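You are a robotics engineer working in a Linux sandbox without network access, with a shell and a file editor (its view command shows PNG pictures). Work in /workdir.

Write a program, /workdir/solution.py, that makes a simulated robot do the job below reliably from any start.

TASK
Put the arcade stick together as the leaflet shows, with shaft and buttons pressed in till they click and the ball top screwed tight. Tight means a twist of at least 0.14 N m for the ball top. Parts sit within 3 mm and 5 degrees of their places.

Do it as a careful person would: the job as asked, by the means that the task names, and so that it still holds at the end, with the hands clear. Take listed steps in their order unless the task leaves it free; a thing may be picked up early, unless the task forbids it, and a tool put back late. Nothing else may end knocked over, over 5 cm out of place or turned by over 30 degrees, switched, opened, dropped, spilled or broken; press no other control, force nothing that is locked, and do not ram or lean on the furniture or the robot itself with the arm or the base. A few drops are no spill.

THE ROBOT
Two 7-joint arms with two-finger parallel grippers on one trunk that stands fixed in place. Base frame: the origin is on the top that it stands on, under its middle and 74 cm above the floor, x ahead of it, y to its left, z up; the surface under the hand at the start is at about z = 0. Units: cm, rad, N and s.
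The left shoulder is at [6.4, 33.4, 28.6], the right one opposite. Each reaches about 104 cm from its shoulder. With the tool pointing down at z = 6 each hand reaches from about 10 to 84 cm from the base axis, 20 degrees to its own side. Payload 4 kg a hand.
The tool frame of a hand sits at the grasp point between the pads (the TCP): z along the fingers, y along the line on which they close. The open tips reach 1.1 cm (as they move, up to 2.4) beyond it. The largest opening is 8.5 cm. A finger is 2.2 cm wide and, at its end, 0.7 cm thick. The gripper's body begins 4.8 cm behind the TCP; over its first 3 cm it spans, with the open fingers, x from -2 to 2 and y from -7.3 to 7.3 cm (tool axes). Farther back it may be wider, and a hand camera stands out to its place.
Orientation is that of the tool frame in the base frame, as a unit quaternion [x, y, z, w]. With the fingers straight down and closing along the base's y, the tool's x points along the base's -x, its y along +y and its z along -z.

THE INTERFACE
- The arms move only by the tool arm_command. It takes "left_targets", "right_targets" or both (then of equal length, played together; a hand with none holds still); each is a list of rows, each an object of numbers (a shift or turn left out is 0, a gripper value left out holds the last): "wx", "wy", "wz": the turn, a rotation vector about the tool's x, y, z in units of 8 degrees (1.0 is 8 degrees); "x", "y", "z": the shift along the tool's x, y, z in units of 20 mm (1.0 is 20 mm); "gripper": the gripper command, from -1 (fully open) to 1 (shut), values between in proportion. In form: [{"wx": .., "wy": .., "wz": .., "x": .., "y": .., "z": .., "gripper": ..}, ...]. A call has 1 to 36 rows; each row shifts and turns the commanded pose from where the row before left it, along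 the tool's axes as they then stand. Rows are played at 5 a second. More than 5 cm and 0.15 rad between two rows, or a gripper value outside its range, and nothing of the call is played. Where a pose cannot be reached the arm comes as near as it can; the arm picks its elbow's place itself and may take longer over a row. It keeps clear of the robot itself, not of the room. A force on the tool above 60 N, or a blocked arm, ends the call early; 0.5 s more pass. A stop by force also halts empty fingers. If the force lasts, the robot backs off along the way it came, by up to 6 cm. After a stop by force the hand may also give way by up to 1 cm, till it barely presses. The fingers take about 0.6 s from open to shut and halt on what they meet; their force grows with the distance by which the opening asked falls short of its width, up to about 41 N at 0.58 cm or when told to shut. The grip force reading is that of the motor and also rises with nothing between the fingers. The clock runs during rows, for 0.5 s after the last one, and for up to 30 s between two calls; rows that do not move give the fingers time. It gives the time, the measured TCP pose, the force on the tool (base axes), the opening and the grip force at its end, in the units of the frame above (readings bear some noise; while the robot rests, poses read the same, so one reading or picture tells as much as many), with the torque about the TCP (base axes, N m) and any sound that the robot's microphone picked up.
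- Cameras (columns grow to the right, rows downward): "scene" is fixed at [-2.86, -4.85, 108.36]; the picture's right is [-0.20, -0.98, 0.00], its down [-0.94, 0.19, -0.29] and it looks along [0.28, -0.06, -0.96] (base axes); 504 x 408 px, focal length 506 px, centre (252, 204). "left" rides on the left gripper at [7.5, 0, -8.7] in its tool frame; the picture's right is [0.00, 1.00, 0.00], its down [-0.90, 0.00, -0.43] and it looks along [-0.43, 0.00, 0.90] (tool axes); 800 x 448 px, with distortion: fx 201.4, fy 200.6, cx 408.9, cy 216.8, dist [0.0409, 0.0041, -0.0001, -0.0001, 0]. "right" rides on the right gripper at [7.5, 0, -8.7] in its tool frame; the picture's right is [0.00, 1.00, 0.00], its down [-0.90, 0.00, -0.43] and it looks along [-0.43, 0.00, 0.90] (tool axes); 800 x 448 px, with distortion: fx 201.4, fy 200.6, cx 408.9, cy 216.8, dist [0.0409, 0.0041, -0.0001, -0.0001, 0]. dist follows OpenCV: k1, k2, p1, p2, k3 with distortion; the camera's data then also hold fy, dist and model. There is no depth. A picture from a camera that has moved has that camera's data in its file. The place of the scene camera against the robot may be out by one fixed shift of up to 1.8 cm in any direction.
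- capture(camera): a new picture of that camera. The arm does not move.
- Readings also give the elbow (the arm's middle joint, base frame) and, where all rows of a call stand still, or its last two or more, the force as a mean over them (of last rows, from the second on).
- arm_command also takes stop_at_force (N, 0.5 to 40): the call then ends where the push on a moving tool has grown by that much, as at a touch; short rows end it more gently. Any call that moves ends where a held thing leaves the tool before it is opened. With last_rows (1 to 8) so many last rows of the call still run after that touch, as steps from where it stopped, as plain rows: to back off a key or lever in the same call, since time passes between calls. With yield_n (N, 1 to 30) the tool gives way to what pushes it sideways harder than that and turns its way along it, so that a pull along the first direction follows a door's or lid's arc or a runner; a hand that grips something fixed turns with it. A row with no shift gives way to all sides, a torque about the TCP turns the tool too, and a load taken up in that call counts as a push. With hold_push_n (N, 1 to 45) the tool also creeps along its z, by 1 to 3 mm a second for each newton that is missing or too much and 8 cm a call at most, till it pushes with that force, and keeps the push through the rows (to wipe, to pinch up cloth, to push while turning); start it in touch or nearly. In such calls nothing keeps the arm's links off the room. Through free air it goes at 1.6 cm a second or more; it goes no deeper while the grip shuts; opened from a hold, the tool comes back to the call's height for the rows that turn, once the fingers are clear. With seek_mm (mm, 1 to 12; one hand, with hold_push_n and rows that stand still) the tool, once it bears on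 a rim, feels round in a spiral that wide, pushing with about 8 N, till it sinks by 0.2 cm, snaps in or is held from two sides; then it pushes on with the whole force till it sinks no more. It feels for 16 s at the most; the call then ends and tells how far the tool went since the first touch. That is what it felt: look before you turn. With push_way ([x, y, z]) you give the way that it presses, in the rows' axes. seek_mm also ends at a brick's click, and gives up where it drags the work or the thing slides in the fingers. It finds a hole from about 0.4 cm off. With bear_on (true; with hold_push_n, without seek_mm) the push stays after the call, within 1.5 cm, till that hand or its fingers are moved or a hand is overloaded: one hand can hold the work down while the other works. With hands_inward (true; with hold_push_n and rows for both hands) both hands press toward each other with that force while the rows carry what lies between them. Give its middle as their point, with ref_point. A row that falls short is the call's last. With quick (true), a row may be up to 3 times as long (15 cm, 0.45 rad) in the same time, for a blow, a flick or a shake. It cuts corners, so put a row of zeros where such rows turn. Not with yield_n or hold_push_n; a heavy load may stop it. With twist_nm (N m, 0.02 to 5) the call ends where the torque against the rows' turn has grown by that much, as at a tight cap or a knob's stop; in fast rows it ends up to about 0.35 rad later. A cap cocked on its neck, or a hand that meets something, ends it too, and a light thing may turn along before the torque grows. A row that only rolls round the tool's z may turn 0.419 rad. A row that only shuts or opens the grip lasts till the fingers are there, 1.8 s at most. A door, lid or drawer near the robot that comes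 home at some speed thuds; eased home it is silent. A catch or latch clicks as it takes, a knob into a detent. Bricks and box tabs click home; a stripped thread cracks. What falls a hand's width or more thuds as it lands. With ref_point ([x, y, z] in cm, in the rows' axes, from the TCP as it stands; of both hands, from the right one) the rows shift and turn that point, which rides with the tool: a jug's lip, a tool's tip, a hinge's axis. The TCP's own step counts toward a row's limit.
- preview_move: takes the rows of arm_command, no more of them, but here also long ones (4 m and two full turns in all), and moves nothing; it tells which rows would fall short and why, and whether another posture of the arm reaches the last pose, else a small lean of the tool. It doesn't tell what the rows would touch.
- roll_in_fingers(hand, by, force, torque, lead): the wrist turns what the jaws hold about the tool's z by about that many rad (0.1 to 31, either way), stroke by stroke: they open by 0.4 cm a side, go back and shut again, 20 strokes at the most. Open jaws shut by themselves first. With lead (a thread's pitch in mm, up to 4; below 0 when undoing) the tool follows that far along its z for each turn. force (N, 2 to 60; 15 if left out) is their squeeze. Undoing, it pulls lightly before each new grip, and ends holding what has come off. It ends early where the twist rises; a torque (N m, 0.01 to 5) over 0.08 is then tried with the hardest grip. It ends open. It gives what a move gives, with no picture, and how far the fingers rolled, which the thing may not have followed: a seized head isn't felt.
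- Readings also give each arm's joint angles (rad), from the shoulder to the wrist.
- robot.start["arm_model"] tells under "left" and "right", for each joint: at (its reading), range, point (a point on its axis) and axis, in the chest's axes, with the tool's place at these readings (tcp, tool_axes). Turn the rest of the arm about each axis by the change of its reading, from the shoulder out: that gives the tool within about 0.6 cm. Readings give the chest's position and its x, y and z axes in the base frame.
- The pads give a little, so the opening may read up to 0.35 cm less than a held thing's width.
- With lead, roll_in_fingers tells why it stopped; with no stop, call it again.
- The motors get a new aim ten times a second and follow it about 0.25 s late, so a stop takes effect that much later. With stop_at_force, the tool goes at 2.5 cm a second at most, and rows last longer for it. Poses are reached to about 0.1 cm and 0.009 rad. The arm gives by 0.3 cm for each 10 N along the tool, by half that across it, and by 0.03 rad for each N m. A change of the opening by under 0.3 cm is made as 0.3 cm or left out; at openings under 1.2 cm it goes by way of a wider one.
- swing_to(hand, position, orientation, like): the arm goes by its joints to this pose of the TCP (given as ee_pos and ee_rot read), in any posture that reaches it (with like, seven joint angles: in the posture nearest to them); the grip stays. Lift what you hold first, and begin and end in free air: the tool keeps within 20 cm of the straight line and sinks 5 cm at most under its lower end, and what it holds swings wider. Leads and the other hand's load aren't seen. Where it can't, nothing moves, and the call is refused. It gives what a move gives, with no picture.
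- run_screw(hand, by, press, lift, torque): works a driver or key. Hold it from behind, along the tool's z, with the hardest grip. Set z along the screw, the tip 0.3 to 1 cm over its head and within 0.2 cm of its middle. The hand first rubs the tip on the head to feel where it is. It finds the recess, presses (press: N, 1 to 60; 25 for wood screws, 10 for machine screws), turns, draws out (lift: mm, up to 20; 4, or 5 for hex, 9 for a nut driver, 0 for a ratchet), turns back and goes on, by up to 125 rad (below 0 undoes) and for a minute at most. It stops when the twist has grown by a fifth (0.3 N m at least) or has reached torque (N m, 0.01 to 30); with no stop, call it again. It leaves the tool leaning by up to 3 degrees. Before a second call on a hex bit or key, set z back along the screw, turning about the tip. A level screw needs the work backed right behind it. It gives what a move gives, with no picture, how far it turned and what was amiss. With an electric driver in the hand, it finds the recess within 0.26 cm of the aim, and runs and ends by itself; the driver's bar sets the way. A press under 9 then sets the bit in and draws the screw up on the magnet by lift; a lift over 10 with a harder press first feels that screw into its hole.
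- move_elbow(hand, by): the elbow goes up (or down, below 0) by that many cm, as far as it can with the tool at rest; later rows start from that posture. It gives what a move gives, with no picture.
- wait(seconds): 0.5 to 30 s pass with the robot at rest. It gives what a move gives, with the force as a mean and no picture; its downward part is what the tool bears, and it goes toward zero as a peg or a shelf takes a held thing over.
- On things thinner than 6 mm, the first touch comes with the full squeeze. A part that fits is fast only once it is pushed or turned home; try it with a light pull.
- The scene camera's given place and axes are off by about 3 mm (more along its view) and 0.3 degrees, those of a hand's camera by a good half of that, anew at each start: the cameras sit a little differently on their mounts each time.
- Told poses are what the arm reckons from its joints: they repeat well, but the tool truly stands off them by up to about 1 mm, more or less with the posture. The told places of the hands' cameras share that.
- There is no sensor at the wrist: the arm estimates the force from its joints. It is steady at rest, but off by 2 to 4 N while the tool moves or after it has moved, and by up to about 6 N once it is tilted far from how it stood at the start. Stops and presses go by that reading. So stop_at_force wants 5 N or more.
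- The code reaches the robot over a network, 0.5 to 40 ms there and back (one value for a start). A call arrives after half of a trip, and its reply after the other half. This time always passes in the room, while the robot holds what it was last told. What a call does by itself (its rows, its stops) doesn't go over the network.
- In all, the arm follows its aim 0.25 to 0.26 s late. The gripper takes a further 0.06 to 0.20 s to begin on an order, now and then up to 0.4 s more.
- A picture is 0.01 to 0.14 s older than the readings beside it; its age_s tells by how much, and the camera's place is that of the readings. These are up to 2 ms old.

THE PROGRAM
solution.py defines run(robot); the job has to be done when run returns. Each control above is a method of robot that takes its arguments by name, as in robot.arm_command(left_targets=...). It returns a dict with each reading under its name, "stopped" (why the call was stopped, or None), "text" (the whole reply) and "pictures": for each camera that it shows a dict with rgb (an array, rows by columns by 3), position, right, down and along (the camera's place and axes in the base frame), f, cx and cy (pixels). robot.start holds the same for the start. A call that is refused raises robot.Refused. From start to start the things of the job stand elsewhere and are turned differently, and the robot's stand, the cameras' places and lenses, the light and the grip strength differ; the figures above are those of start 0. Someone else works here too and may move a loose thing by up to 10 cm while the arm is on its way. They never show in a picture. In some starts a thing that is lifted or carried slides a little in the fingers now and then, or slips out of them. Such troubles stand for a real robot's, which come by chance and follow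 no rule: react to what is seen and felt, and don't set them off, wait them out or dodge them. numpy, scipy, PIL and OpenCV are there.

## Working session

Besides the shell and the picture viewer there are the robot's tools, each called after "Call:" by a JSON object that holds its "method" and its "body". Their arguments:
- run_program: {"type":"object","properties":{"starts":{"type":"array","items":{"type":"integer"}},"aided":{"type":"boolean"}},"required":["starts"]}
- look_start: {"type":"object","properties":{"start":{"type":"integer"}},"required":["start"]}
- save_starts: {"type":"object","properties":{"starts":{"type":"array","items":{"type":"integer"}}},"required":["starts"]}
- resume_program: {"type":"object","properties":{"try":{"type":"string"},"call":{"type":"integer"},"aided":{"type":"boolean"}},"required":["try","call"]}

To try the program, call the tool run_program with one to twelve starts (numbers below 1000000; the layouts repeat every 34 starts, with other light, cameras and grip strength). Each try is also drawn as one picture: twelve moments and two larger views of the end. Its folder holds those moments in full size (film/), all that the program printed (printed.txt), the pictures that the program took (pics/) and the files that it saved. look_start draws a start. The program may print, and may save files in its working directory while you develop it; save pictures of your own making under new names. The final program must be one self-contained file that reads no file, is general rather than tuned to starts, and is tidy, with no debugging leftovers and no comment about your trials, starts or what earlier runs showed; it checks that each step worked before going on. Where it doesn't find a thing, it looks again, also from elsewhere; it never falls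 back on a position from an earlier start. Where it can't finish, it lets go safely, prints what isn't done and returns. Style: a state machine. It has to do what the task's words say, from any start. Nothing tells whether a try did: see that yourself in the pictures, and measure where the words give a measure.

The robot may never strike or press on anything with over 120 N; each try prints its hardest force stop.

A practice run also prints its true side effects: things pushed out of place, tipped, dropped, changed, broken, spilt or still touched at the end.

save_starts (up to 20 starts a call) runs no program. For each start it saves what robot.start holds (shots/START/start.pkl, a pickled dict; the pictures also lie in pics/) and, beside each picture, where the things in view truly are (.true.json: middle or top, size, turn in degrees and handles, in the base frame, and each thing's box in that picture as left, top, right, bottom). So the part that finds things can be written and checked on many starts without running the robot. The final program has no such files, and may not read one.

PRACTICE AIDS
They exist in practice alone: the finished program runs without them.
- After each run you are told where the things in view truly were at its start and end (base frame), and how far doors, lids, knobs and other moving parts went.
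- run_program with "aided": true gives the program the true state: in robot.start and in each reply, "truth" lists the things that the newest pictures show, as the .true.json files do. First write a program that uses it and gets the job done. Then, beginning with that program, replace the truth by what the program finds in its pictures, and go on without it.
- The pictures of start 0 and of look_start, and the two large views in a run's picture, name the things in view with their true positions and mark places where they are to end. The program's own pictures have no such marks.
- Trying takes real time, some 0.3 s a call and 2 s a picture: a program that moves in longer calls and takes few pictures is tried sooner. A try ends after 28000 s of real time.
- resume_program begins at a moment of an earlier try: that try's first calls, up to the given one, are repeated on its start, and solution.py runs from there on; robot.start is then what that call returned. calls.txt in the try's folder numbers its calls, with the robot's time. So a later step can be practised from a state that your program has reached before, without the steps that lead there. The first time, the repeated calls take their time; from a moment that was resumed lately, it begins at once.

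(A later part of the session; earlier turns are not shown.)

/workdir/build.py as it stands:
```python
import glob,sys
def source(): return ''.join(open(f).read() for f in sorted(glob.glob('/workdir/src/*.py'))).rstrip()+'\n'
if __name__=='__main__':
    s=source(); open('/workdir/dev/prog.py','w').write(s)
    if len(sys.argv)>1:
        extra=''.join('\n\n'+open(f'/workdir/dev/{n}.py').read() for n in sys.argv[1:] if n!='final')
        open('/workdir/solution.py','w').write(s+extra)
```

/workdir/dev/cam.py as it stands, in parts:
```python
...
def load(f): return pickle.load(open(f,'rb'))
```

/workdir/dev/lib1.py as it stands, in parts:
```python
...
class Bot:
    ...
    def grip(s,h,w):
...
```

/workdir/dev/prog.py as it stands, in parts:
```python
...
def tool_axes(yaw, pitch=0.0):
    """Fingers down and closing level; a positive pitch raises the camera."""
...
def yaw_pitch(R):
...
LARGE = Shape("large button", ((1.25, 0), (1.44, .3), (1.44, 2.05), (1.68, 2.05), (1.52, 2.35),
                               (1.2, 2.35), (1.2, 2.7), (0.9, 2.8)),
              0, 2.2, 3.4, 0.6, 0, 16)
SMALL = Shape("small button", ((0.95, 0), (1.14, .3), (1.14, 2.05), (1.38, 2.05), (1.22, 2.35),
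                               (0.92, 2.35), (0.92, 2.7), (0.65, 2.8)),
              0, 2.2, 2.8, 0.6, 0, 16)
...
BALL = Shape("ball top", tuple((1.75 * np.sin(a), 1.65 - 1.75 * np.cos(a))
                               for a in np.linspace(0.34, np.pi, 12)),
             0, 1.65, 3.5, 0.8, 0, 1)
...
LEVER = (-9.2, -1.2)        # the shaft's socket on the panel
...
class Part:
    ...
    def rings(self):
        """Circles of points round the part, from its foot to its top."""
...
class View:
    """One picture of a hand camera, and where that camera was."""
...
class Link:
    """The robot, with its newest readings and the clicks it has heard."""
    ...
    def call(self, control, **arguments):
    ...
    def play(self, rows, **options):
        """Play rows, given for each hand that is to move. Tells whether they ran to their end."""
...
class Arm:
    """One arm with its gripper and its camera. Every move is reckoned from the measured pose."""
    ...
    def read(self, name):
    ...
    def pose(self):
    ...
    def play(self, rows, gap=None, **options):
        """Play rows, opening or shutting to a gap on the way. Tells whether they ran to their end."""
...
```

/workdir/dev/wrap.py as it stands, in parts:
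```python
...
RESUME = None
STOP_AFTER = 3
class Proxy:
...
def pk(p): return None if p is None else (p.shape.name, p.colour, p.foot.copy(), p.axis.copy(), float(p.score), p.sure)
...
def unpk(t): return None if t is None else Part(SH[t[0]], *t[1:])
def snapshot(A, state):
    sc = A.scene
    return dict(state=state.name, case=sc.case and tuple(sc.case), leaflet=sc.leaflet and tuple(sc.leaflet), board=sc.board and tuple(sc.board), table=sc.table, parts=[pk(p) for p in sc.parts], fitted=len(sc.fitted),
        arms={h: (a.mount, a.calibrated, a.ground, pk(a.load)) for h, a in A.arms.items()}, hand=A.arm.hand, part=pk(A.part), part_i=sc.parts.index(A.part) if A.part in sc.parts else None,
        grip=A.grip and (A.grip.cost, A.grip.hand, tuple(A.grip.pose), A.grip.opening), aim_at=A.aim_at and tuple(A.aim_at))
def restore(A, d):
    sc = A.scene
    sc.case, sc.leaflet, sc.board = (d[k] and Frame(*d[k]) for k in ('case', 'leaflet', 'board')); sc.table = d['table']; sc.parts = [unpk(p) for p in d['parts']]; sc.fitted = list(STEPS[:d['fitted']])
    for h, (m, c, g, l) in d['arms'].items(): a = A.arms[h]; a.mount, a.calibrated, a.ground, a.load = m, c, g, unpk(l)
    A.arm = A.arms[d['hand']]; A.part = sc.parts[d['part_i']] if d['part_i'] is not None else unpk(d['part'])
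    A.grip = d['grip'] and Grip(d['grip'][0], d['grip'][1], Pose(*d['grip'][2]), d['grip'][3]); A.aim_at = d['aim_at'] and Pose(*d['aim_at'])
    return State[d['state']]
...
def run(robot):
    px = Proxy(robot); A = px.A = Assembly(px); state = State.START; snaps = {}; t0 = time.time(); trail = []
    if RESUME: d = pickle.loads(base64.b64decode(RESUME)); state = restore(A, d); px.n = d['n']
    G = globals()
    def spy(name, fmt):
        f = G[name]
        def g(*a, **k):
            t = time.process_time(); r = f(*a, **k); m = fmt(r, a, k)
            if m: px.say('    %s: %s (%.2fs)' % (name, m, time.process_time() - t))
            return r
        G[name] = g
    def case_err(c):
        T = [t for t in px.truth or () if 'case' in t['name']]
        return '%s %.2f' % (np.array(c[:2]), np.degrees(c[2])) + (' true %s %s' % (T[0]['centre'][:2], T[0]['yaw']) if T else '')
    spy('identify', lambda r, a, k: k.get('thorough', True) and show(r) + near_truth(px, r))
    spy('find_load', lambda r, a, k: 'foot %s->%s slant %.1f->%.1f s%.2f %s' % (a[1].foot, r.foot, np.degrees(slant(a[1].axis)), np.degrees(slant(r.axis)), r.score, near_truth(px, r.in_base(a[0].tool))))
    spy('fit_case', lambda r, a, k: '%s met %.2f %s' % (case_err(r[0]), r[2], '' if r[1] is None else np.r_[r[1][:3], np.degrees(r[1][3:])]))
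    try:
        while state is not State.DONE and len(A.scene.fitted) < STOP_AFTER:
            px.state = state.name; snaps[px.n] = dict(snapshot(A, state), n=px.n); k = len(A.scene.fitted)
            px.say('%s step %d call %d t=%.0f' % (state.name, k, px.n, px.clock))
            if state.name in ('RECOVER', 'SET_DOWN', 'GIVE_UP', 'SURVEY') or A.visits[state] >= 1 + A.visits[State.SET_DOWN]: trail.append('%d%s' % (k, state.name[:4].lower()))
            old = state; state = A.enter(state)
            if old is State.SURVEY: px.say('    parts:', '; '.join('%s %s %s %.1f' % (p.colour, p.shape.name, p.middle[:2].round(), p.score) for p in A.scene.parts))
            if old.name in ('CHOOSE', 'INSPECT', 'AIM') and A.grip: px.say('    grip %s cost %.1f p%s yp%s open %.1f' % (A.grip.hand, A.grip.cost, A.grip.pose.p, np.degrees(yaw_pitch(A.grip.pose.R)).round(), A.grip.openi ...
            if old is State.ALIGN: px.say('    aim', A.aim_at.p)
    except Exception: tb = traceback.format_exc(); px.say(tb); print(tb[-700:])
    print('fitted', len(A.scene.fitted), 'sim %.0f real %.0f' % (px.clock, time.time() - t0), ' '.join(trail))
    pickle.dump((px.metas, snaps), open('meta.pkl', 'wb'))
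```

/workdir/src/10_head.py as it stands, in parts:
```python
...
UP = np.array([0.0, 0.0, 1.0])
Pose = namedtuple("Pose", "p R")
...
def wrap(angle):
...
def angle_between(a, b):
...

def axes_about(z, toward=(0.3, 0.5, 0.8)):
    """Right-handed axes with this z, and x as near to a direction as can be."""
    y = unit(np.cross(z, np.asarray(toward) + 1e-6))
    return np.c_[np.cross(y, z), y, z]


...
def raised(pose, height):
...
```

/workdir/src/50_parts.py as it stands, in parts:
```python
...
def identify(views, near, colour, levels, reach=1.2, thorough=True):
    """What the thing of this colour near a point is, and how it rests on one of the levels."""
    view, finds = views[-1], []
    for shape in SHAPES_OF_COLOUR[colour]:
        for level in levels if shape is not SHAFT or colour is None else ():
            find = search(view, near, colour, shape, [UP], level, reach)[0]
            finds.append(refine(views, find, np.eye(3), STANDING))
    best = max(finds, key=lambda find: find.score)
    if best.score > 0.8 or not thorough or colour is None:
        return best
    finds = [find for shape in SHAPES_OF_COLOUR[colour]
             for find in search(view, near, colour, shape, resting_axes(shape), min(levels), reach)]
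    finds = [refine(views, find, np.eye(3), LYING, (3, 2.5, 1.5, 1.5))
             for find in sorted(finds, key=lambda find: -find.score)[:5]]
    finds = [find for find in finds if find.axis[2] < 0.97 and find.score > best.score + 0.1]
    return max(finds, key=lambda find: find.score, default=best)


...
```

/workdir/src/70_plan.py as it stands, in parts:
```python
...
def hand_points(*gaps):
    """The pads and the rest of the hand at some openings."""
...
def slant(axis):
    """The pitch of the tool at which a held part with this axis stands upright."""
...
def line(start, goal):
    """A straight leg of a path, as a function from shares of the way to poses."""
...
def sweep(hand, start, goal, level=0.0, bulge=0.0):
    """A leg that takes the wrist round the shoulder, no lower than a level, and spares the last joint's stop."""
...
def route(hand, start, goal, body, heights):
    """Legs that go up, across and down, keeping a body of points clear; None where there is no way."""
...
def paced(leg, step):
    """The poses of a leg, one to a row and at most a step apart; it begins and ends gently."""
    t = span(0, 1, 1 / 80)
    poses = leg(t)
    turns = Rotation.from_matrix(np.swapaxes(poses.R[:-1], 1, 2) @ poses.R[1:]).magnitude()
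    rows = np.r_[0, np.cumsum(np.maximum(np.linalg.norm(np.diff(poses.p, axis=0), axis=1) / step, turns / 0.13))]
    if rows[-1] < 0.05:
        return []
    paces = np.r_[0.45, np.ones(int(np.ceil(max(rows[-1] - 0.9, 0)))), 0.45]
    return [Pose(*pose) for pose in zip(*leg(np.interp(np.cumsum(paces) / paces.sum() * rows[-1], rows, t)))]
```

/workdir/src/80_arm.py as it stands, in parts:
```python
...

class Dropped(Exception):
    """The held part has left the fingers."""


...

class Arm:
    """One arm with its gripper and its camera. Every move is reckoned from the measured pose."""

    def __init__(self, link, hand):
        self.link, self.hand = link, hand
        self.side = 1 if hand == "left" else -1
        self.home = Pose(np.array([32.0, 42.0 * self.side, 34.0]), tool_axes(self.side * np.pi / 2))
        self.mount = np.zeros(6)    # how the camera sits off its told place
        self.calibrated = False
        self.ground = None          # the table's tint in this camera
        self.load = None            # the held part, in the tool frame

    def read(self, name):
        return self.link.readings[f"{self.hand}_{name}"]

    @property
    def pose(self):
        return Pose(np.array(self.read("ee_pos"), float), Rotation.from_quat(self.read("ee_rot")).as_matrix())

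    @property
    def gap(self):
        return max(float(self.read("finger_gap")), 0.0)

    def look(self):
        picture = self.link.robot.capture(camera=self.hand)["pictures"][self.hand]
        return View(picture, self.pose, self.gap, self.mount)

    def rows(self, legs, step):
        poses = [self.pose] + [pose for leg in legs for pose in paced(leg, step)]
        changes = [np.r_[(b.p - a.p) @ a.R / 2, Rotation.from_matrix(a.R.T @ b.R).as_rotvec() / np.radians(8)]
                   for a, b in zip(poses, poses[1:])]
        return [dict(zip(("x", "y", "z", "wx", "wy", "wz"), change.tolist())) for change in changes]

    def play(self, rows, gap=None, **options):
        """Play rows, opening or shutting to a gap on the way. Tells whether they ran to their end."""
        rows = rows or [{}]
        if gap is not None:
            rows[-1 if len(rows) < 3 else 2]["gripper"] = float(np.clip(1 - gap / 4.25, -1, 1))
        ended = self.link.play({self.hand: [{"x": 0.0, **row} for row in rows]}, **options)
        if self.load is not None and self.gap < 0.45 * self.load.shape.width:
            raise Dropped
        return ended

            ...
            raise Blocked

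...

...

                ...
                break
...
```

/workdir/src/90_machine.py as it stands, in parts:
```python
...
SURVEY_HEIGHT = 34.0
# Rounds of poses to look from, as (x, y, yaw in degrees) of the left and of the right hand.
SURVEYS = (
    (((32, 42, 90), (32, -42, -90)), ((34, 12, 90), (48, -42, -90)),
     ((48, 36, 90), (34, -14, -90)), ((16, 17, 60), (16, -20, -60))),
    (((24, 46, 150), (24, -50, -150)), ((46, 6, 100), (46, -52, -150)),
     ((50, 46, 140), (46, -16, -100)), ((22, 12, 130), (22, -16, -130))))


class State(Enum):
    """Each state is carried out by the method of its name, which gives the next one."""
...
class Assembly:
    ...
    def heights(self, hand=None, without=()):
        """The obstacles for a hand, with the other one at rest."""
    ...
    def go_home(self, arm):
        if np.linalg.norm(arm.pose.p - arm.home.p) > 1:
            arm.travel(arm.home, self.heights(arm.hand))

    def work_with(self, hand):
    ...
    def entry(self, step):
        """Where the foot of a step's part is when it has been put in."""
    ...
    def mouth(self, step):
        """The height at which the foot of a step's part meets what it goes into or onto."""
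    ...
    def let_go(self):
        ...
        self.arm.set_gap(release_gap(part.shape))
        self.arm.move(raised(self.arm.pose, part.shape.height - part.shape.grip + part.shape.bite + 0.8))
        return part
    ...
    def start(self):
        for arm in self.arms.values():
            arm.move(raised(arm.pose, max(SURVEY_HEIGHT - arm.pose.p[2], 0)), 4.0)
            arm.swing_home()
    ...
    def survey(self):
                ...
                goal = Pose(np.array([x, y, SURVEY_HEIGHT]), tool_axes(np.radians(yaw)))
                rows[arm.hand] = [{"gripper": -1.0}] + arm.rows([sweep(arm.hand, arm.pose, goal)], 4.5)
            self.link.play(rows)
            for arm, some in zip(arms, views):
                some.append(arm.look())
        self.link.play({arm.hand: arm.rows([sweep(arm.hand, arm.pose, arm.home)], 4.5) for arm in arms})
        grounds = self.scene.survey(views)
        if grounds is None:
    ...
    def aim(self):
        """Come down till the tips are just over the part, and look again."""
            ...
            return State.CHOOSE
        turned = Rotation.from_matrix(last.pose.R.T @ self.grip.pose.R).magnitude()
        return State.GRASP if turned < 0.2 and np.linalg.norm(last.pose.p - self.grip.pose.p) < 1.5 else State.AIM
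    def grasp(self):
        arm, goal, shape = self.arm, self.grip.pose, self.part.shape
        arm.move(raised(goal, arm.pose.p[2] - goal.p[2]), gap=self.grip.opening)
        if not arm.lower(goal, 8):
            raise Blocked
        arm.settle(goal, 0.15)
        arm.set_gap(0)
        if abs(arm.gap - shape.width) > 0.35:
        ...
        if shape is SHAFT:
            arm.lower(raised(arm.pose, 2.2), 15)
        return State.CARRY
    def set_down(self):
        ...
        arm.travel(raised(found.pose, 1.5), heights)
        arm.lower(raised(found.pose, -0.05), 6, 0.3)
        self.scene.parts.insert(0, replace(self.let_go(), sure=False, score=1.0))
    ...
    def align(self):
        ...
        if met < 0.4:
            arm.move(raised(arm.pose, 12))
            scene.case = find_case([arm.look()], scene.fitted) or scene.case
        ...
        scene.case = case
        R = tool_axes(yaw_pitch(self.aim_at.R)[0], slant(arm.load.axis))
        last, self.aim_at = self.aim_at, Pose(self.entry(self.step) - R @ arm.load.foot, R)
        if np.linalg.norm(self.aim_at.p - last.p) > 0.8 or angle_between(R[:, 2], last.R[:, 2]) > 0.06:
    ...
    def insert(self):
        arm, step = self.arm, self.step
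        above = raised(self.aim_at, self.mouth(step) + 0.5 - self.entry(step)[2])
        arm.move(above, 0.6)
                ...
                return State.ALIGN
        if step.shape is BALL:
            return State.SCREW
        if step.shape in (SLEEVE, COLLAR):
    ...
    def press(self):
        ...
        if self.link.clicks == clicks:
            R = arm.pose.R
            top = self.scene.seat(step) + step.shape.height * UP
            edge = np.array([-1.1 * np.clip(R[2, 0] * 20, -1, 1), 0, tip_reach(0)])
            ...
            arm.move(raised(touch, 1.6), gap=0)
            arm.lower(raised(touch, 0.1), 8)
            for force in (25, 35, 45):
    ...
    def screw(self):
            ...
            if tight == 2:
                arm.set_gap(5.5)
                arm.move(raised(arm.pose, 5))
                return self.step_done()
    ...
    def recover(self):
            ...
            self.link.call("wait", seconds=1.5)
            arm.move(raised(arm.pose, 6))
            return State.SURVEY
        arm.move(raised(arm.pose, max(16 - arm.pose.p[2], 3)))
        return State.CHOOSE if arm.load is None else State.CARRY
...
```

```bash
cd /workdir; cat > dev/exp1.py <<'E'
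np.set_printoptions(precision=3, suppress=True, linewidth=200)
def run(robot):
    L=Link(robot); a=Arm(L,'left'); f=open('log.txt','w')
    def say(*x): print(*x,file=f)
    def st(tag): say(tag,L.readings['clock'],a.pose.p,np.degrees(yaw_pitch(a.pose.R)).round(2),np.array(a.read('joint angles')),a.read('elbow'))
    L.call('swing_to',hand='left',position=[36,8,22],orientation=Rotation.from_matrix(tool_axes(.5)).as_quat().tolist(),like=[.7,.4,0,1.7,0,1,1.9]); st('swing')
    R=tool_axes(.5); c=np.array([36,8,22.])
    def go(d,n=1,tag=''):
        nonlocal c
        s=np.array(d,float)@R/2/n; c=c+d
        L.play({'left':[dict(x=float(s[0]),y=float(s[1]),z=float(s[2]))]*n}); say(tag,'err',a.pose.p-c,(np.degrees(Rotation.from_matrix(a.pose.R@R.T).as_rotvec())).round(2),np.array(a.read('joint angles')))
    for i in range(8): go([.04,0,0],tag='x+')
    for i in range(8): go([-.04,0,0],tag='x-')
    for i in range(8): go([0,.04,0],tag='y+')
    for i in range(10): go([0,0,-.25],tag='z-')
    for i in range(3): go([0,0,0],tag='0')
    for i in range(6): go([0,0,-1.5],6,tag='z6')
    for i in range(3): go([0,0,1.5],1,tag='z1')
    L.call('move_elbow',hand='left',by=-4); st('elbow-'); say(L.readings['text'][:300])
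    L.call('move_elbow',hand='left',by=15); st('elbow+'); say([x for x in L.readings['text'].split('\n') if not x.startswith(('left_','right_'))])
    L.call('move_elbow',hand='left',by=15); st('elbow+')
    L.call('move_elbow',hand='left',by=-4); st('elbow-')
    L.call('swing_to',hand='left',position=c.tolist(),orientation=Rotation.from_matrix(R).as_quat().tolist(),like=[.7,.4,0,1.7,0,1,1.9]); st('swing')
    for step in (.14,.07):
        for sg in(1,-1):
            L.play({'left':[dict(wz=-sg*step/np.radians(8))]*int(2.1/step+.5)}); st('turn %s'%step)
E
python build.py exp1
```

```text
(no output)
```

Call:
{"method": "run_program", "body": {"starts": [0], "aided": true}}

```text
start 0: the program ran to its end; ended at 73 s after 56 calls; force stops 0; side effects: none; picture: runs/016_start0/film.png
truly, at the start (base frame, cm): shaft sleeve middle [48.8, -8.3, 1.9], turned -121.0 degrees; dust collar middle [20.0, 20.4, 0.6], turned 111.0 degrees; large arcade button middle [52.0, -43.0, 1.4], turned 36.0 degrees; large arcade button middle [15.6, -36.2, 1.4], turned 90.0 degrees; large arcade button middle [48.6, -31.8, 1.4], turned -52.0 degrees; large arcade button middle [36.2, -28.2, 1.4], turned -134.0 degrees; large arcade button middle [41.9, -44.7, 1.4], turned 118.0 degrees; large arcade button middle [18.6, -46.5, 1.4], turned 55.0 degrees; large arcade button middle [16.2, -3.3, 1.4], turned -51.0 degrees; large arcade button middle [28.7, -36.2, 1.4], turned -113.0 degrees; small arcade button middle [47.8, 24.6, 1.4], turned 87.0 degrees; small arcade button middle [47.5, 14.4, 1.4], turned -98.0 degrees; lever shaft middle [41.7, 29.6, 4.5], turned 91.0 degrees; ball top middle [30.7, 16.2, 1.7], turned -34.0 degrees; leaflet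 middle [62.5, -2.9, 13.3], turned -89.0 degrees; arcade stick case middle [33.5, -3.6, 2.9], turned -90.0 degrees
truly, at the end (base frame, cm): shaft sleeve middle [48.8, -8.3, 1.9], turned -121.0 degrees; dust collar middle [20.0, 20.4, 0.6], turned 111.0 degrees; large arcade button middle [52.0, -43.0, 1.4], turned 36.0 degrees; large arcade button middle [15.6, -36.2, 1.4], turned 90.0 degrees; large arcade button middle [48.6, -31.8, 1.4], turned -52.0 degrees; large arcade button middle [36.2, -28.2, 1.4], turned -134.0 degrees; large arcade button middle [41.9, -44.7, 1.4], turned 118.0 degrees; large arcade button middle [18.6, -46.5, 1.4], turned 55.0 degrees; large arcade button middle [16.2, -3.3, 1.4], turned -51.0 degrees; large arcade button middle [28.7, -36.2, 1.4], turned -113.0 degrees; small arcade button middle [47.8, 24.6, 1.4], turned 87.0 degrees; small arcade button middle [47.5, 14.4, 1.4], turned -98.0 degrees; lever shaft middle [41.7, 29.6, 4.5], turned 91.0 degrees; ball top middle [30.7, 16.2, 1.7], turned -34.0 degrees; arcade stick case middle [33.5, -3.6, 2.9], turned -90.0 degrees; peg board middle [38.8, 24.1, 1.3], turned -89.0 degrees
```

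```bash
cd /workdir; cat runs/016_start0/log.txt
```

```text
swing 3.1 [36.    7.99 21.98] [28.82  0.14] [ 0.667  0.29  -0.03   1.815  0.007  1.037  1.941] [15.7, 26.01, 68.9]
x+ err [-0.03 -0.02 -0.02] [-0.03  0.11  0.17] [ 0.667  0.29  -0.03   1.813  0.007  1.038  1.943]
x+ err [ 0.04 -0.02 -0.01] [-0.03  0.11  0.17] [ 0.665  0.291 -0.03   1.812  0.007  1.038  1.943]
x+ err [-0.01 -0.02 -0.02] [-0.03  0.11  0.17] [ 0.665  0.291 -0.03   1.812  0.007  1.038  1.943]
x+ err [-0.05 -0.02 -0.02] [-0.03  0.11  0.17] [ 0.665  0.291 -0.03   1.812  0.007  1.038  1.943]
x+ err [ 0.04 -0.05  0.  ] [-0.03  0.11  0.17] [ 0.663  0.293 -0.03   1.808  0.007  1.04   1.944]
x+ err [-0.01 -0.05 -0.01] [-0.03  0.11  0.17] [ 0.665  0.293 -0.03   1.808  0.007  1.038  1.944]
x+ err [0.06 0.03 0.  ] [-0.14  0.08  0.17] [ 0.661  0.295 -0.028  1.808  0.007  1.04   1.948]
x+ err [ 0.01  0.03 -0.01] [-0.03  0.11  0.17] [ 0.661  0.295 -0.028  1.808  0.007  1.04   1.948]
x- err [ 0.05  0.03 -0.01] [-0.03  0.11  0.17] [ 0.661  0.295 -0.028  1.808  0.007  1.04   1.948]
x- err [ 0.09  0.03 -0.01] [-0.03  0.11  0.17] [ 0.661  0.295 -0.028  1.808  0.007  1.04   1.948]
x- err [ 0.01  0.06 -0.07] [-0.03  0.11  0.17] [ 0.661  0.293 -0.03   1.81   0.007  1.038  1.946]
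x- err [ 0.06  0.06 -0.06] [-0.14  0.08  0.17] [ 0.661  0.293 -0.03   1.81   0.007  1.038  1.946]
x- err [-0.01 -0.02 -0.03] [-0.03  0.11  0.06] [ 0.665  0.291 -0.03   1.812  0.007  1.038  1.943]
x- err [ 0.04 -0.01 -0.02] [-0.14  0.08  0.17] [ 0.665  0.291 -0.03   1.812  0.007  1.038  1.943]
x- err [-0.03  0.   -0.04] [-0.03  0.11  0.06] [ 0.665  0.29  -0.031  1.815  0.007  1.037  1.941]
x- err [ 0.02  0.   -0.03] [-0.14  0.08  0.17] [ 0.665  0.29  -0.031  1.815  0.007  1.037  1.941]
y+ err [ 0.02 -0.04 -0.04] [-0.03  0.11  0.17] [ 0.665  0.29  -0.031  1.815  0.007  1.037  1.941]
y+ err [ 0.03  0.02 -0.03] [-0.03  0.11  0.17] [ 0.663  0.29  -0.03   1.817  0.007  1.037  1.944]
y+ err [ 0.03 -0.03 -0.02] [-0.14  0.08  0.17] [ 0.663  0.29  -0.03   1.815  0.007  1.037  1.944]
y+ err [-0.03  0.06 -0.06] [-0.14  0.08  0.17] [ 0.661  0.286 -0.03   1.82   0.007  1.035  1.944]
y+ err [-0.04  0.02 -0.05] [-0.03  0.11  0.17] [ 0.661  0.286 -0.03   1.82   0.007  1.035  1.944]
y+ err [-0.04 -0.02 -0.06] [-0.03  0.11  0.17] [ 0.661  0.286 -0.03   1.82   0.007  1.035  1.944]
y+ err [-0.04  0.04 -0.05] [-0.14  0.08  0.17] [ 0.66   0.286 -0.03   1.822  0.007  1.035  1.948]
y+ err [-0.04 -0.01 -0.04] [-0.14  0.08  0.17] [ 0.66   0.286 -0.03   1.822  0.007  1.035  1.948]
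z- err [-0.03  0.01 -0.02] [-0.03  0.11  0.17] [ 0.66   0.288 -0.03   1.826  0.007  1.028  1.948]
z- err [-0.02  0.    0.03] [-0.03  0.11  0.17] [ 0.66   0.291 -0.031  1.829  0.007  1.021  1.946]
z- err [0.02 0.1  0.04] [-0.03  0.11  0.17] [ 0.656  0.293 -0.031  1.834  0.007  1.014  1.95 ]
z- err [ 0.02 -0.03  0.01] [-0.03  0.11  0.06] [ 0.658  0.298 -0.031  1.838  0.009  1.005  1.946]
z- err [0.   0.01 0.02] [-0.03  0.11  0.17] [ 0.658  0.302 -0.031  1.843  0.009  0.998  1.946]
z- err [-0.04  0.02 -0.02] [-0.03  0.11  0.17] [ 0.658  0.305 -0.033  1.848  0.009  0.99   1.946]
z- err [-0.03  0.04  0.  ] [-0.03  0.11  0.17] [ 0.656  0.307 -0.033  1.854  0.009  0.981  1.946]
z- err [0.   0.   0.01] [-0.03  0.11  0.17] [ 0.656  0.311 -0.033  1.857  0.01   0.974  1.946]
z- err [ 0.01  0.02 -0.01] [-0.03  0.11  0.17] [ 0.656  0.316 -0.033  1.861  0.01   0.965  1.944]
z- err [0.   0.04 0.  ] [-0.03  0.11  0.17] [ 0.656  0.319 -0.035  1.866  0.01   0.958  1.944]
0 err [-0.01  0.04  0.  ] [-0.03  0.11  0.17] [ 0.656  0.318 -0.035  1.868  0.01   0.956  1.944]
0 err [-0.01  0.04  0.  ] [-0.03  0.11  0.17] [ 0.656  0.318 -0.035  1.868  0.01   0.956  1.944]
0 err [-0.01  0.04  0.  ] [-0.03  0.11  0.17] [ 0.656  0.318 -0.035  1.868  0.01   0.956  1.944]
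z6 err [ 0.02  0.02 -0.02] [-0.03  0.11  0.17] [ 0.654  0.342 -0.037  1.89   0.012  0.909  1.943]
z6 err [-0.01  0.02  0.  ] [-0.03  0.11  0.17] [ 0.653  0.365 -0.04   1.915  0.016  0.862  1.941]
z6 err [-0.02  0.04  0.01] [-0.03  0.11  0.06] [ 0.651  0.391 -0.042  1.937  0.019  0.815  1.937]
z6 err [-0.04  0.01 -0.05] [-0.03  0.11  0.06] [ 0.651  0.419 -0.044  1.957  0.023  0.766  1.934]
z6 err [-0.04  0.06 -0.01] [-0.03  0.11  0.06] [ 0.649  0.445 -0.045  1.977  0.026  0.721  1.93 ]
z6 err [-0.05  0.02 -0.04] [-0.03  0.11  0.06] [ 0.649  0.476 -0.047  1.993  0.031  0.674  1.925]
z1 err [-0.01  0.03  0.02] [-0.14  0.08  0.06] [ 0.644  0.445 -0.052  1.976  0.03   0.719  1.925]
z1 err [ 0.03  0.06 -0.01] [-0.14  0.08  0.17] [ 0.639  0.417 -0.058  1.957  0.03   0.768  1.927]
z1 err [-0.07  0.06  0.02] [-0.14  0.08  0.17] [ 0.635  0.389 -0.061  1.939  0.03   0.813  1.927]
elbow- 45.0 [35.92  8.36 15.  ] [28.71  0.11] [ 0.012  0.599 -0.986  1.916  0.607  0.96   1.353] [29.3, 33.5, 63.61]
clock: 45.0
left_ee_pos: [35.92, 8.36, 15.0]
left_ee_rot: [-0.248, 0.969, 0.0, -0.001]
left_contact_force: [0.2, 1.5, 1.2]
left_wrist_torque: [-0.19, 0.14, 0.05]
left_finger_gap: 8.52
left_gripper_force: 0.1
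left_joint angles: [0.012, 0.599, -0.986, 1.916, 0.607, 0.96, 1.353]
left_elbow: [29.3, 33.5
elbow+ 47.0 [35.93  8.34 15.  ] [28.71  0.11] [ 0.415  0.419 -0.36   1.929  0.192  0.827  1.763] [21.71, 26.71, 67.1]
['clock: 47.0', 'left hand out of reach, approached as far as the arm can: row 1', 'chest position: [0.0, -0.01, 28.58]', 'chest axes: [[1.0, 0.0, 0.0], [0.0, 1.0, 0.0], [0.0, 0.0, 1.0]]']
elbow+ 47.8 [35.95  8.35 15.  ] [28.82  0.11] [ 0.414  0.419 -0.361  1.929  0.194  0.827  1.763] [21.71, 26.71, 67.1]
elbow- 49.8 [35.95  8.36 14.98] [28.82  0.11] [ 0.017  0.595 -0.977  1.916  0.602  0.956  1.36 ] [29.21, 33.4, 63.7]
swing 52.7 [36.03  8.32 15.04] [28.49 -0.08] [ 0.592  0.398 -0.127  1.929  0.073  0.824  1.885] [19.8, 24.4, 67.4]
turn 0.14 56.2 [35.99  8.3  15.04] [148.9    0.14] [ 0.969  0.398  0.379  1.948 -0.197  0.829  0.059] [15.81, 19.68, 67.3]
turn 0.14 59.7 [35.99  8.33 15.04] [28.6  -0.08] [ 0.585  0.393 -0.133  1.937  0.07   0.813  1.887] [19.62, 24.6, 67.5]
turn 0.07 66.2 [35.99  8.35 14.99] [149.04  -0.11] [ 0.967  0.4    0.375  1.948 -0.195  0.831  0.056] [15.91, 19.72, 67.31]
turn 0.07 72.8 [35.98  8.33 14.97] [28.71 -0.03] [ 0.579  0.398 -0.143  1.932  0.077  0.819  1.878] [19.88, 24.6, 67.4]
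```

```bash
cd /workdir
python - <<'E'
s=open('src/80_arm.py').read()
a=s.index("class Arm:")
s=s[:a]+'''class Arm:
    """One arm with its gripper and its camera."""

    def __init__(self, link, hand):
        self.link, self.hand = link, hand
        self.side = 1 if hand == "left" else -1
        self.home = Pose(np.array([47.0, 42.0 * self.side, 34.0]), tool_axes(self.side * np.pi / 2))
        self.aim = self.pose        # the commanded pose, from which rows are reckoned
        self.mount = np.zeros(6)    # how the camera sits off its told place
        self.calibrated = False
        self.ground = None          # the table's tint in this camera
        self.load = None            # the held part, in the tool frame

    def read(self, name):
        return self.link.readings[f"{self.hand}_{name}"]

    @property
    def pose(self):
        return Pose(np.array(self.read("ee_pos"), float), Rotation.from_quat(self.read("ee_rot")).as_matrix())

    @property
    def gap(self):
        return max(float(self.read("finger_gap")), 0.0)

    def look(self):
        picture = self.link.robot.capture(camera=self.hand)["pictures"][self.hand]
        return View(picture, self.pose, self.gap, self.mount)

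    def rows(self, legs, step):
        """The rows that lead along some legs. The aim moves on to their end."""
        poses = [self.aim] + [pose for leg in legs for pose in paced(leg, step)]
        changes = [np.r_[(b.p - a.p) @ a.R / 2, Rotation.from_matrix(a.R.T @ b.R).as_rotvec() / np.radians(8)]
                   for a, b in zip(poses, poses[1:])]
        self.aim = poses[-1]
        return [dict(zip(ROW_KEYS, change.tolist())) for change in changes or [np.zeros(6)]]

    def reckon(self):
        """Believe the readings where they differ from the aim by more than the arm's own scatter."""
        pose = self.pose
        self.aim = Pose(np.where(np.abs(pose.p - self.aim.p) > 0.13, pose.p, self.aim.p),
                        pose.R if turn_between(pose, self.aim) > 0.011 else self.aim.R)

    def play(self, rows, gap=None, **options):
        """Play rows, opening or shutting to a gap on the way. Tells whether they ran to their end."""
        if gap is not None:
            rows[min(2, len(rows) - 1)]["gripper"] = float(np.clip(1 - gap / 4.25, -1, 1))
        ended = self.link.play({self.hand: rows}, **options)
        self.reckon()
        if self.load is not None and self.gap < 0.45 * self.load.shape.width:
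            raise Dropped
        return ended

    def follow(self, legs, goal, step=4.5, gap=None):
        if not self.play(self.rows(legs, step), gap) or np.linalg.norm(self.pose.p - goal.p) > 1.5:
            raise Blocked

    def move(self, goal, step=2.5, gap=None):
        self.follow([line(self.aim, goal)], goal, step, gap)

    def travel(self, goal, heights, gap=None):
        """Go to a pose over everything on the table, and keep the elbow up."""
        body = [*hand_points(self.gap, self.gap if gap is None else gap), *(self.load.rings() if self.load else ())]
        legs = route(self.hand, self.aim, goal, np.concatenate(body), heights)
        if legs is None:
            raise Blocked
        self.follow(legs, goal, gap=gap)
        if self.load is None and self.swivelled(0.7):
            self.link.call("move_elbow", hand=self.hand, by=15)
            self.reckon()

    def settle(self, goal, tolerance):
        """Nudge the aim till the readings lie within a tolerance of a pose, sideways."""
        for _ in range(3):
            error = (goal.p - self.pose.p) * (1, 1, 0)
            if np.abs(error).max() < tolerance:
                break
            self.aim = Pose(goal.p - 0.8 * error + (self.aim.p - goal.p) * UP, self.aim.R)
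            self.move(Pose(self.aim.p + 0.8 * error, self.aim.R), 0.5)

    def lower(self, z, force, step=0.5):
        """Go straight down or up to a height, but stop at a touch. Tells whether it got there untouched."""
        return self.play(self.rows([line(self.aim, raised(self.aim, z - self.aim.p[2]))], step), stop_at_force=force)

    def push(self, force, **options):
        """Press straight down with a force. The aim stays as much deeper as the arm gives."""
        self.play(self.rows([], 1) * 4, hold_push_n=force, push_way=(-UP @ self.aim.R).tolist(), **options)
        self.aim = raised(self.aim, -GIVE * max(self.read("contact_force")[2], 0))

    def set_gap(self, gap):
        self.play(self.rows([], 1), gap)

    def swivelled(self, most):
        return abs(self.read("joint angles")[2]) > most

    def swing_home(self):
        """Go to the resting pose by the joints, which also untangles the elbow."""
        self.link.call("swing_to", hand=self.hand, position=self.home.p.tolist(),
                       orientation=Rotation.from_matrix(self.home.R).as_quat().tolist(), like=HOME_JOINTS)
        self.aim = self.home
        self.reckon()


'''
s=s.replace('''class Dropped(''','''ROW_KEYS = ("x", "y", "z", "wx", "wy", "wz")
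GIVE = 0.06     # how far an arm gives for each newton
HOME_JOINTS = [-0.2, 0.3, 0.0, 1.45, 0.0, 1.45, 1.8]


class Dropped(''',1).replace("an arm\n\n\nROW_KEYS","an arm\n\nROW_KEYS")
open('src/80_arm.py','w').write(s)
s=open('src/10_head.py').read()
s=s.replace('''def axes_about(''','''def turn_between(a, b):
    return Rotation.from_matrix(a.R.T @ b.R).magnitude()


def axes_about(''',1)
open('src/10_head.py','w').write(s)
s=open('src/70_plan.py').read()
s=s.replace('''    if rows[-1] < 0.05:
        return []
''','''    if rows[-1] < 0.1:
        return [Pose(poses.p[-1], poses.R[-1])] * bool(rows[-1] > 1e-3)
''')
open('src/70_plan.py','w').write(s)
s=open('src/90_machine.py').read()
a=s.index("SURVEYS = ("); b=s.index("class State")
s=s[:a]+'''SURVEYS = (
    (((47, 42, 90), (47, -42, -90)), ((34, 12, 90), (30, -44, -90)),
     ((16, 17, 60), (16, -20, -60)), ((30, 44, 90), (34, -14, -90))),
    (((50, 46, 140), (46, -52, -150)), ((46, 6, 100), (24, -50, -150)),
     ((22, 12, 130), (22, -16, -130)), ((24, 46, 150), (46, -16, -100))))


'''+s[b:]
s=s.replace('''            arm.travel(arm.home, self.heights(arm.hand))
''','''            arm.travel(arm.home, self.heights(arm.hand))
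''')
s=s.replace('''                rows[arm.hand] = [{"gripper": -1.0}] + arm.rows([sweep(arm.hand, arm.pose, goal)], 4.5)
            self.link.play(rows)
            for arm, some in zip(arms, views):
                some.append(arm.look())
        self.link.play({arm.hand: arm.rows([sweep(arm.hand, arm.pose, arm.home)], 4.5) for arm in arms})
''','''                rows[arm.hand] = arm.rows([sweep(arm.hand, arm.aim, goal)], 4.5)
                rows[arm.hand][0]["gripper"] = -1.0
            self.link.play(rows)
            for arm, some in zip(arms, views):
                arm.reckon()
                some.append(arm.look())
        self.link.play({arm.hand: arm.rows([sweep(arm.hand, arm.aim, arm.home)], 4.5) for arm in arms})
        for arm in arms:
            arm.reckon()
            if arm.swivelled(0.5):
                arm.swing_home()
''')
s=s.replace("arm.move(raised(arm.pose, max(SURVEY_HEIGHT - arm.pose.p[2], 0)), 4.0)","arm.move(raised(arm.aim, max(SURVEY_HEIGHT - arm.aim.p[2], 0)), 4.0)")
s=s.replace("self.arm.move(raised(self.arm.pose, part.shape.height - part.shape.grip + part.shape.bite + 0.8))","rise = self.arm.pose.p[2] - self.arm.aim.p[2] + part.shape.height - part.shape.grip + part.shape.bite + 0.8\n        self.arm.move(raised(self.arm.aim, rise))")
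s=s.replace("turned = Rotation.from_matrix(last.pose.R.T @ self.grip.pose.R).magnitude()","turned = turn_between(last.pose, self.grip.pose)")
s=s.replace('''        arm.move(raised(goal, arm.pose.p[2] - goal.p[2]), gap=self.grip.opening)
        if not arm.lower(goal, 8):
            raise Blocked
        arm.settle(goal, 0.15)
''','''        arm.move(raised(goal, arm.aim.p[2] - goal.p[2]), gap=self.grip.opening)
        if not arm.lower(goal.p[2], 8):
            raise Blocked
''')
s=s.replace("arm.lower(raised(arm.pose, 2.2), 15)","arm.lower(goal.p[2] + 2.2, 15)")
s=s.replace("arm.lower(raised(found.pose, -0.05), 6, 0.3)","arm.lower(found.pose.p[2] - 0.05, 6, 0.3)")
s=s.replace("arm.move(raised(arm.pose, 12))","arm.move(raised(arm.aim, 12))")
s=s.replace('''        R = tool_axes(yaw_pitch(self.aim_at.R)[0], slant(arm.load.axis))
''','''        upright = angle_between(view.tool.R @ arm.load.axis, UP) < 0.03
        R = view.tool.R if upright else tool_axes(yaw_pitch(self.aim_at.R)[0], slant(arm.load.axis))
''')
a=s.index("        above = raised(self.aim_at, self.mouth"); b=s.index("        if step.shape is BALL:\n            return State.SCREW")
s=s[:a]+'''        depth = self.aim_at.p[2]
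        R = arm.aim.R if turn_between(arm.aim, self.aim_at) < 0.012 else self.aim_at.R
        above = Pose(self.aim_at.p + (self.mouth(step) + 0.4 - self.entry(step)[2]) * UP, R)
        arm.move(above, 0.8)
        arm.settle(above, 0.12 if step.place != LEVER else 0.07)
        if not arm.lower(depth, 7, 0.25) and arm.pose.p[2] > depth + 0.35:
            if step.shape in (LARGE, SMALL, BALL):
                arm.move(raised(above, 1.5))
                return State.ALIGN
            arm.push(10, seek_mm=3)
            if arm.pose.p[2] > depth + 0.35 and not arm.lower(depth, 10, 0.25):
                arm.move(raised(above, 1.5))
                return State.ALIGN
'''+s[b:]
s=s.replace("            R = arm.pose.R\n","            R = arm.aim.R\n").replace("arm.lower(raised(touch, 0.1), 8)","arm.lower(touch.p[2] + 0.2, 8)")
s=s.replace('''                arm.set_gap(5.5)
                arm.move(raised(arm.pose, 5))''','''                arm.reckon()
                arm.set_gap(5.5)
                arm.move(raised(arm.aim, 5))''')
s=s.replace("arm.move(raised(arm.pose, 6))","arm.move(raised(arm.aim, 6))").replace("arm.move(raised(arm.pose, max(16 - arm.pose.p[2], 3)))","arm.move(raised(arm.aim, max(16 - arm.aim.p[2], 3)))")
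open('src/90_machine.py','w').write(s)
s=open('src/50_parts.py').read()
s=s.replace("if best.score > 0.8 or not thorough or colour is None:","if best.score > 0.5 or not thorough or colour is None:")
open('src/50_parts.py','w').write(s)
s=open('dev/wrap.py').read()
s=s.replace("STOP_AFTER = 3","STOP_AFTER = 99").replace("arms={h: (a.mount, a.calibrated, a.ground, pk(a.load))","arms={h: (a.mount, a.calibrated, a.ground, pk(a.load), tuple(a.aim))").replace("for h, (m, c, g, l) in d['arms'].items(): a = A.arms[h]; a.mount, a.calibrated, a.ground, a.load = m, c, g, unpk(l)","for h, (m, c, g, l, aim) in d['arms'].items(): a = A.arms[h]; a.mount, a.calibrated, a.ground, a.load, a.aim = m, c, g, unpk(l), Pose(*aim)")
s=s.replace("trail.append('%d%s' % (k, state.name[:4].lower()))","trail.append('%d%s' % (k, state.name[:3].lower()))").replace("' '.join(trail))","' '.join(trail)[:300])")
open('dev/wrap.py','w').write(s)
E
python build.py wrap; cd dev; python t6.py | head -3
```

```text
1 3.2/3.2 l(12,-2)2 r(25,16)2 l(17,-13)2 r(46,-33)2 r(25,-47)p-10:3 r(52,-33)2 r(15,-37)p-30:15* r(44,-49)1 r(35,-45)1 r(25,-36)p-15:4 l(40,22)1 l(46,13)1 l(50,21)1 l(32,15)1
2 2.3/3.3 l(58,29)p-10:3z30 r(4,13)2 r(34,-42)1 r(12,6)2 r(27,-42)p-10:3 r(13,-36)p-35:15* r(42,-19)1 r(42,-3)2 r(31,-21)2 l(25,-26)3 l(36,34)1 l(44,40)1 l(35,26)2 r(10,15)2
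4 2.3/3.2 l(18,41)p-20:14* l(14,1)2 l(7,-14)1 r(44,-27)2 r(40,-36)1 r(33,-27)2 r(43,-10)2 r(35,-19)2 l(3,-20)2 l(16,-27)2 l(34,39)1 r(19,20)3 l(46,27)2 r(4,9)3
```

Call:
{"method": "run_program", "body": {"starts": [0,1], "aided": true}}

```text
start 0: the program ran to its end; ended at 602 s after 282 calls; force stops 0; side effects: none; picture: runs/017_start0/film.png
truly, at the start (base frame, cm): shaft sleeve middle [48.8, -8.3, 1.9], turned -121.0 degrees; dust collar middle [20.0, 20.4, 0.6], turned 111.0 degrees; large arcade button middle [52.0, -43.0, 1.4], turned 36.0 degrees; large arcade button middle [15.6, -36.2, 1.4], turned 90.0 degrees; large arcade button middle [48.6, -31.8, 1.4], turned -52.0 degrees; large arcade button middle [36.2, -28.2, 1.4], turned -134.0 degrees; large arcade button middle [41.9, -44.7, 1.4], turned 118.0 degrees; large arcade button middle [18.6, -46.5, 1.4], turned 55.0 degrees; large arcade button middle [16.2, -3.3, 1.4], turned -51.0 degrees; large arcade button middle [28.7, -36.2, 1.4], turned -113.0 degrees; small arcade button middle [47.8, 24.6, 1.4], turned 87.0 degrees; small arcade button middle [47.5, 14.4, 1.4], turned -98.0 degrees; lever shaft middle [41.7, 29.6, 4.5], turned 91.0 degrees; ball top middle [30.7, 16.2, 1.7], turned -34.0 degrees; leaflet middle [62.5, -2.9, 13.3], turned -89.0 degrees; arcade stick case middle [33.5, -3.6, 2.9], turned -90.0 degrees
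truly, at the end (base frame, cm): shaft sleeve middle [32.3, 5.6, 7.7], turned -126.0 degrees; dust collar middle [32.3, 5.6, 6.4], turned 95.0 degrees; large arcade button middle [29.9, -10.6, 5.2], turned 96.0 degrees; large arcade button middle [29.2, -14.7, 5.2], turned 134.0 degrees; large arcade button middle [28.5, -2.4, 5.2], turned -6.0 degrees; large arcade button middle [29.9, -6.5, 5.2], turned -94.0 degrees; large arcade button middle [34.1, -10.6, 5.2], turned 176.0 degrees; large arcade button middle [33.4, -14.7, 5.2], turned 143.0 degrees; large arcade button middle [32.7, -2.4, 5.2], turned -36.0 degrees; large arcade button middle [34.1, -6.5, 5.2], turned -39.0 degrees; small arcade button middle [40.3, -10.4, 5.2], turned 40.0 degrees; small arcade button middle [40.3, -14.4, 5.2], turned -131.0 degrees; lever shaft middle [32.3, 5.6, 7.1], turned -43.0 degrees; ball top middle [32.3, 5.6, 11.4], turned -136.0 degrees; peg board middle [38.1, 24.0, 1.3], turned -90.0 degrees
The arcade stick is put together.
fitted 14 sim 602 real 2231 0sur 8cho 8ins 9set

start 1: the program ran to its end; ended at 644 s after 307 calls; force stops 0; side effects: none; picture: runs/017_start1/film.png
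truly, at the start (base frame, cm): shaft sleeve middle [46.4, 13.1, 1.9], turned 41.0 degrees; dust collar middle [50.1, 21.8, 0.6], turned 151.0 degrees; large arcade button middle [35.9, -45.4, 1.4], turned -162.0 degrees; large arcade button middle [25.3, -36.7, 1.4], turned -150.0 degrees; large arcade button middle [15.8, -37.6, 1.4], turned -116.0 degrees; large arcade button middle [44.2, -49.3, 1.4], turned 71.0 degrees; large arcade button middle [25.9, -48.3, 1.4], turned -24.0 degrees; large arcade button middle [52.9, -34.1, 1.4], turned 146.0 degrees; large arcade button middle [17.7, -14.1, 1.4], turned -68.0 degrees; large arcade button middle [46.5, -33.4, 1.4], turned 120.0 degrees; small arcade button middle [12.6, -2.5, 1.4], turned -134.0 degrees; small arcade button middle [25.7, 16.4, 1.4], turned 161.0 degrees; lever shaft middle [40.4, 22.5, 4.5], turned 84.0 degrees; ball top middle [32.5, 15.0, 2.7], turned -68.0 degrees; leaflet middle [62.9, -8.0, 13.3], turned -90.0 degrees; arcade stick case middle [33.5, -13.6, 2.9], turned -90.0 degrees
truly, at the end (base frame, cm): shaft sleeve middle [32.3, -4.4, 7.7], turned 9.0 degrees; dust collar middle [32.3, -4.3, 6.4], turned 107.0 degrees; large arcade button middle [32.7, -12.4, 5.2], turned -101.0 degrees; large arcade button middle [34.1, -16.5, 5.2], turned -144.0 degrees; large arcade button middle [34.1, -20.6, 5.2], turned -59.0 degrees; large arcade button middle [33.4, -24.7, 5.2], turned 116.0 degrees; large arcade button middle [28.5, -12.4, 5.2], turned 57.0 degrees; large arcade button middle [29.9, -16.5, 5.2], turned 176.0 degrees; large arcade button middle [29.9, -20.6, 5.2], turned -54.0 degrees; large arcade button middle [29.2, -24.7, 5.2], turned 131.0 degrees; small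 arcade button middle [40.3, -20.4, 5.2], turned -123.0 degrees; small arcade button middle [40.3, -24.4, 5.2], turned 99.0 degrees; lever shaft middle [32.3, -4.4, 7.1], turned -6.0 degrees; ball top middle [32.3, -4.4, 11.4], turned -156.0 degrees; peg board middle [36.8, 17.3, 1.3], turned -96.0 degrees; arcade stick case middle [33.5, -13.6, 2.9], turned -90.0 degrees
The arcade stick is put together.
fitted 14 sim 644 real 2442 0sur 4cho 4ins 4aim 4set 4cho 4ins 4aim 8cho 8ins 8aim 8cho 8sur 8cho 8ins 8aim
```

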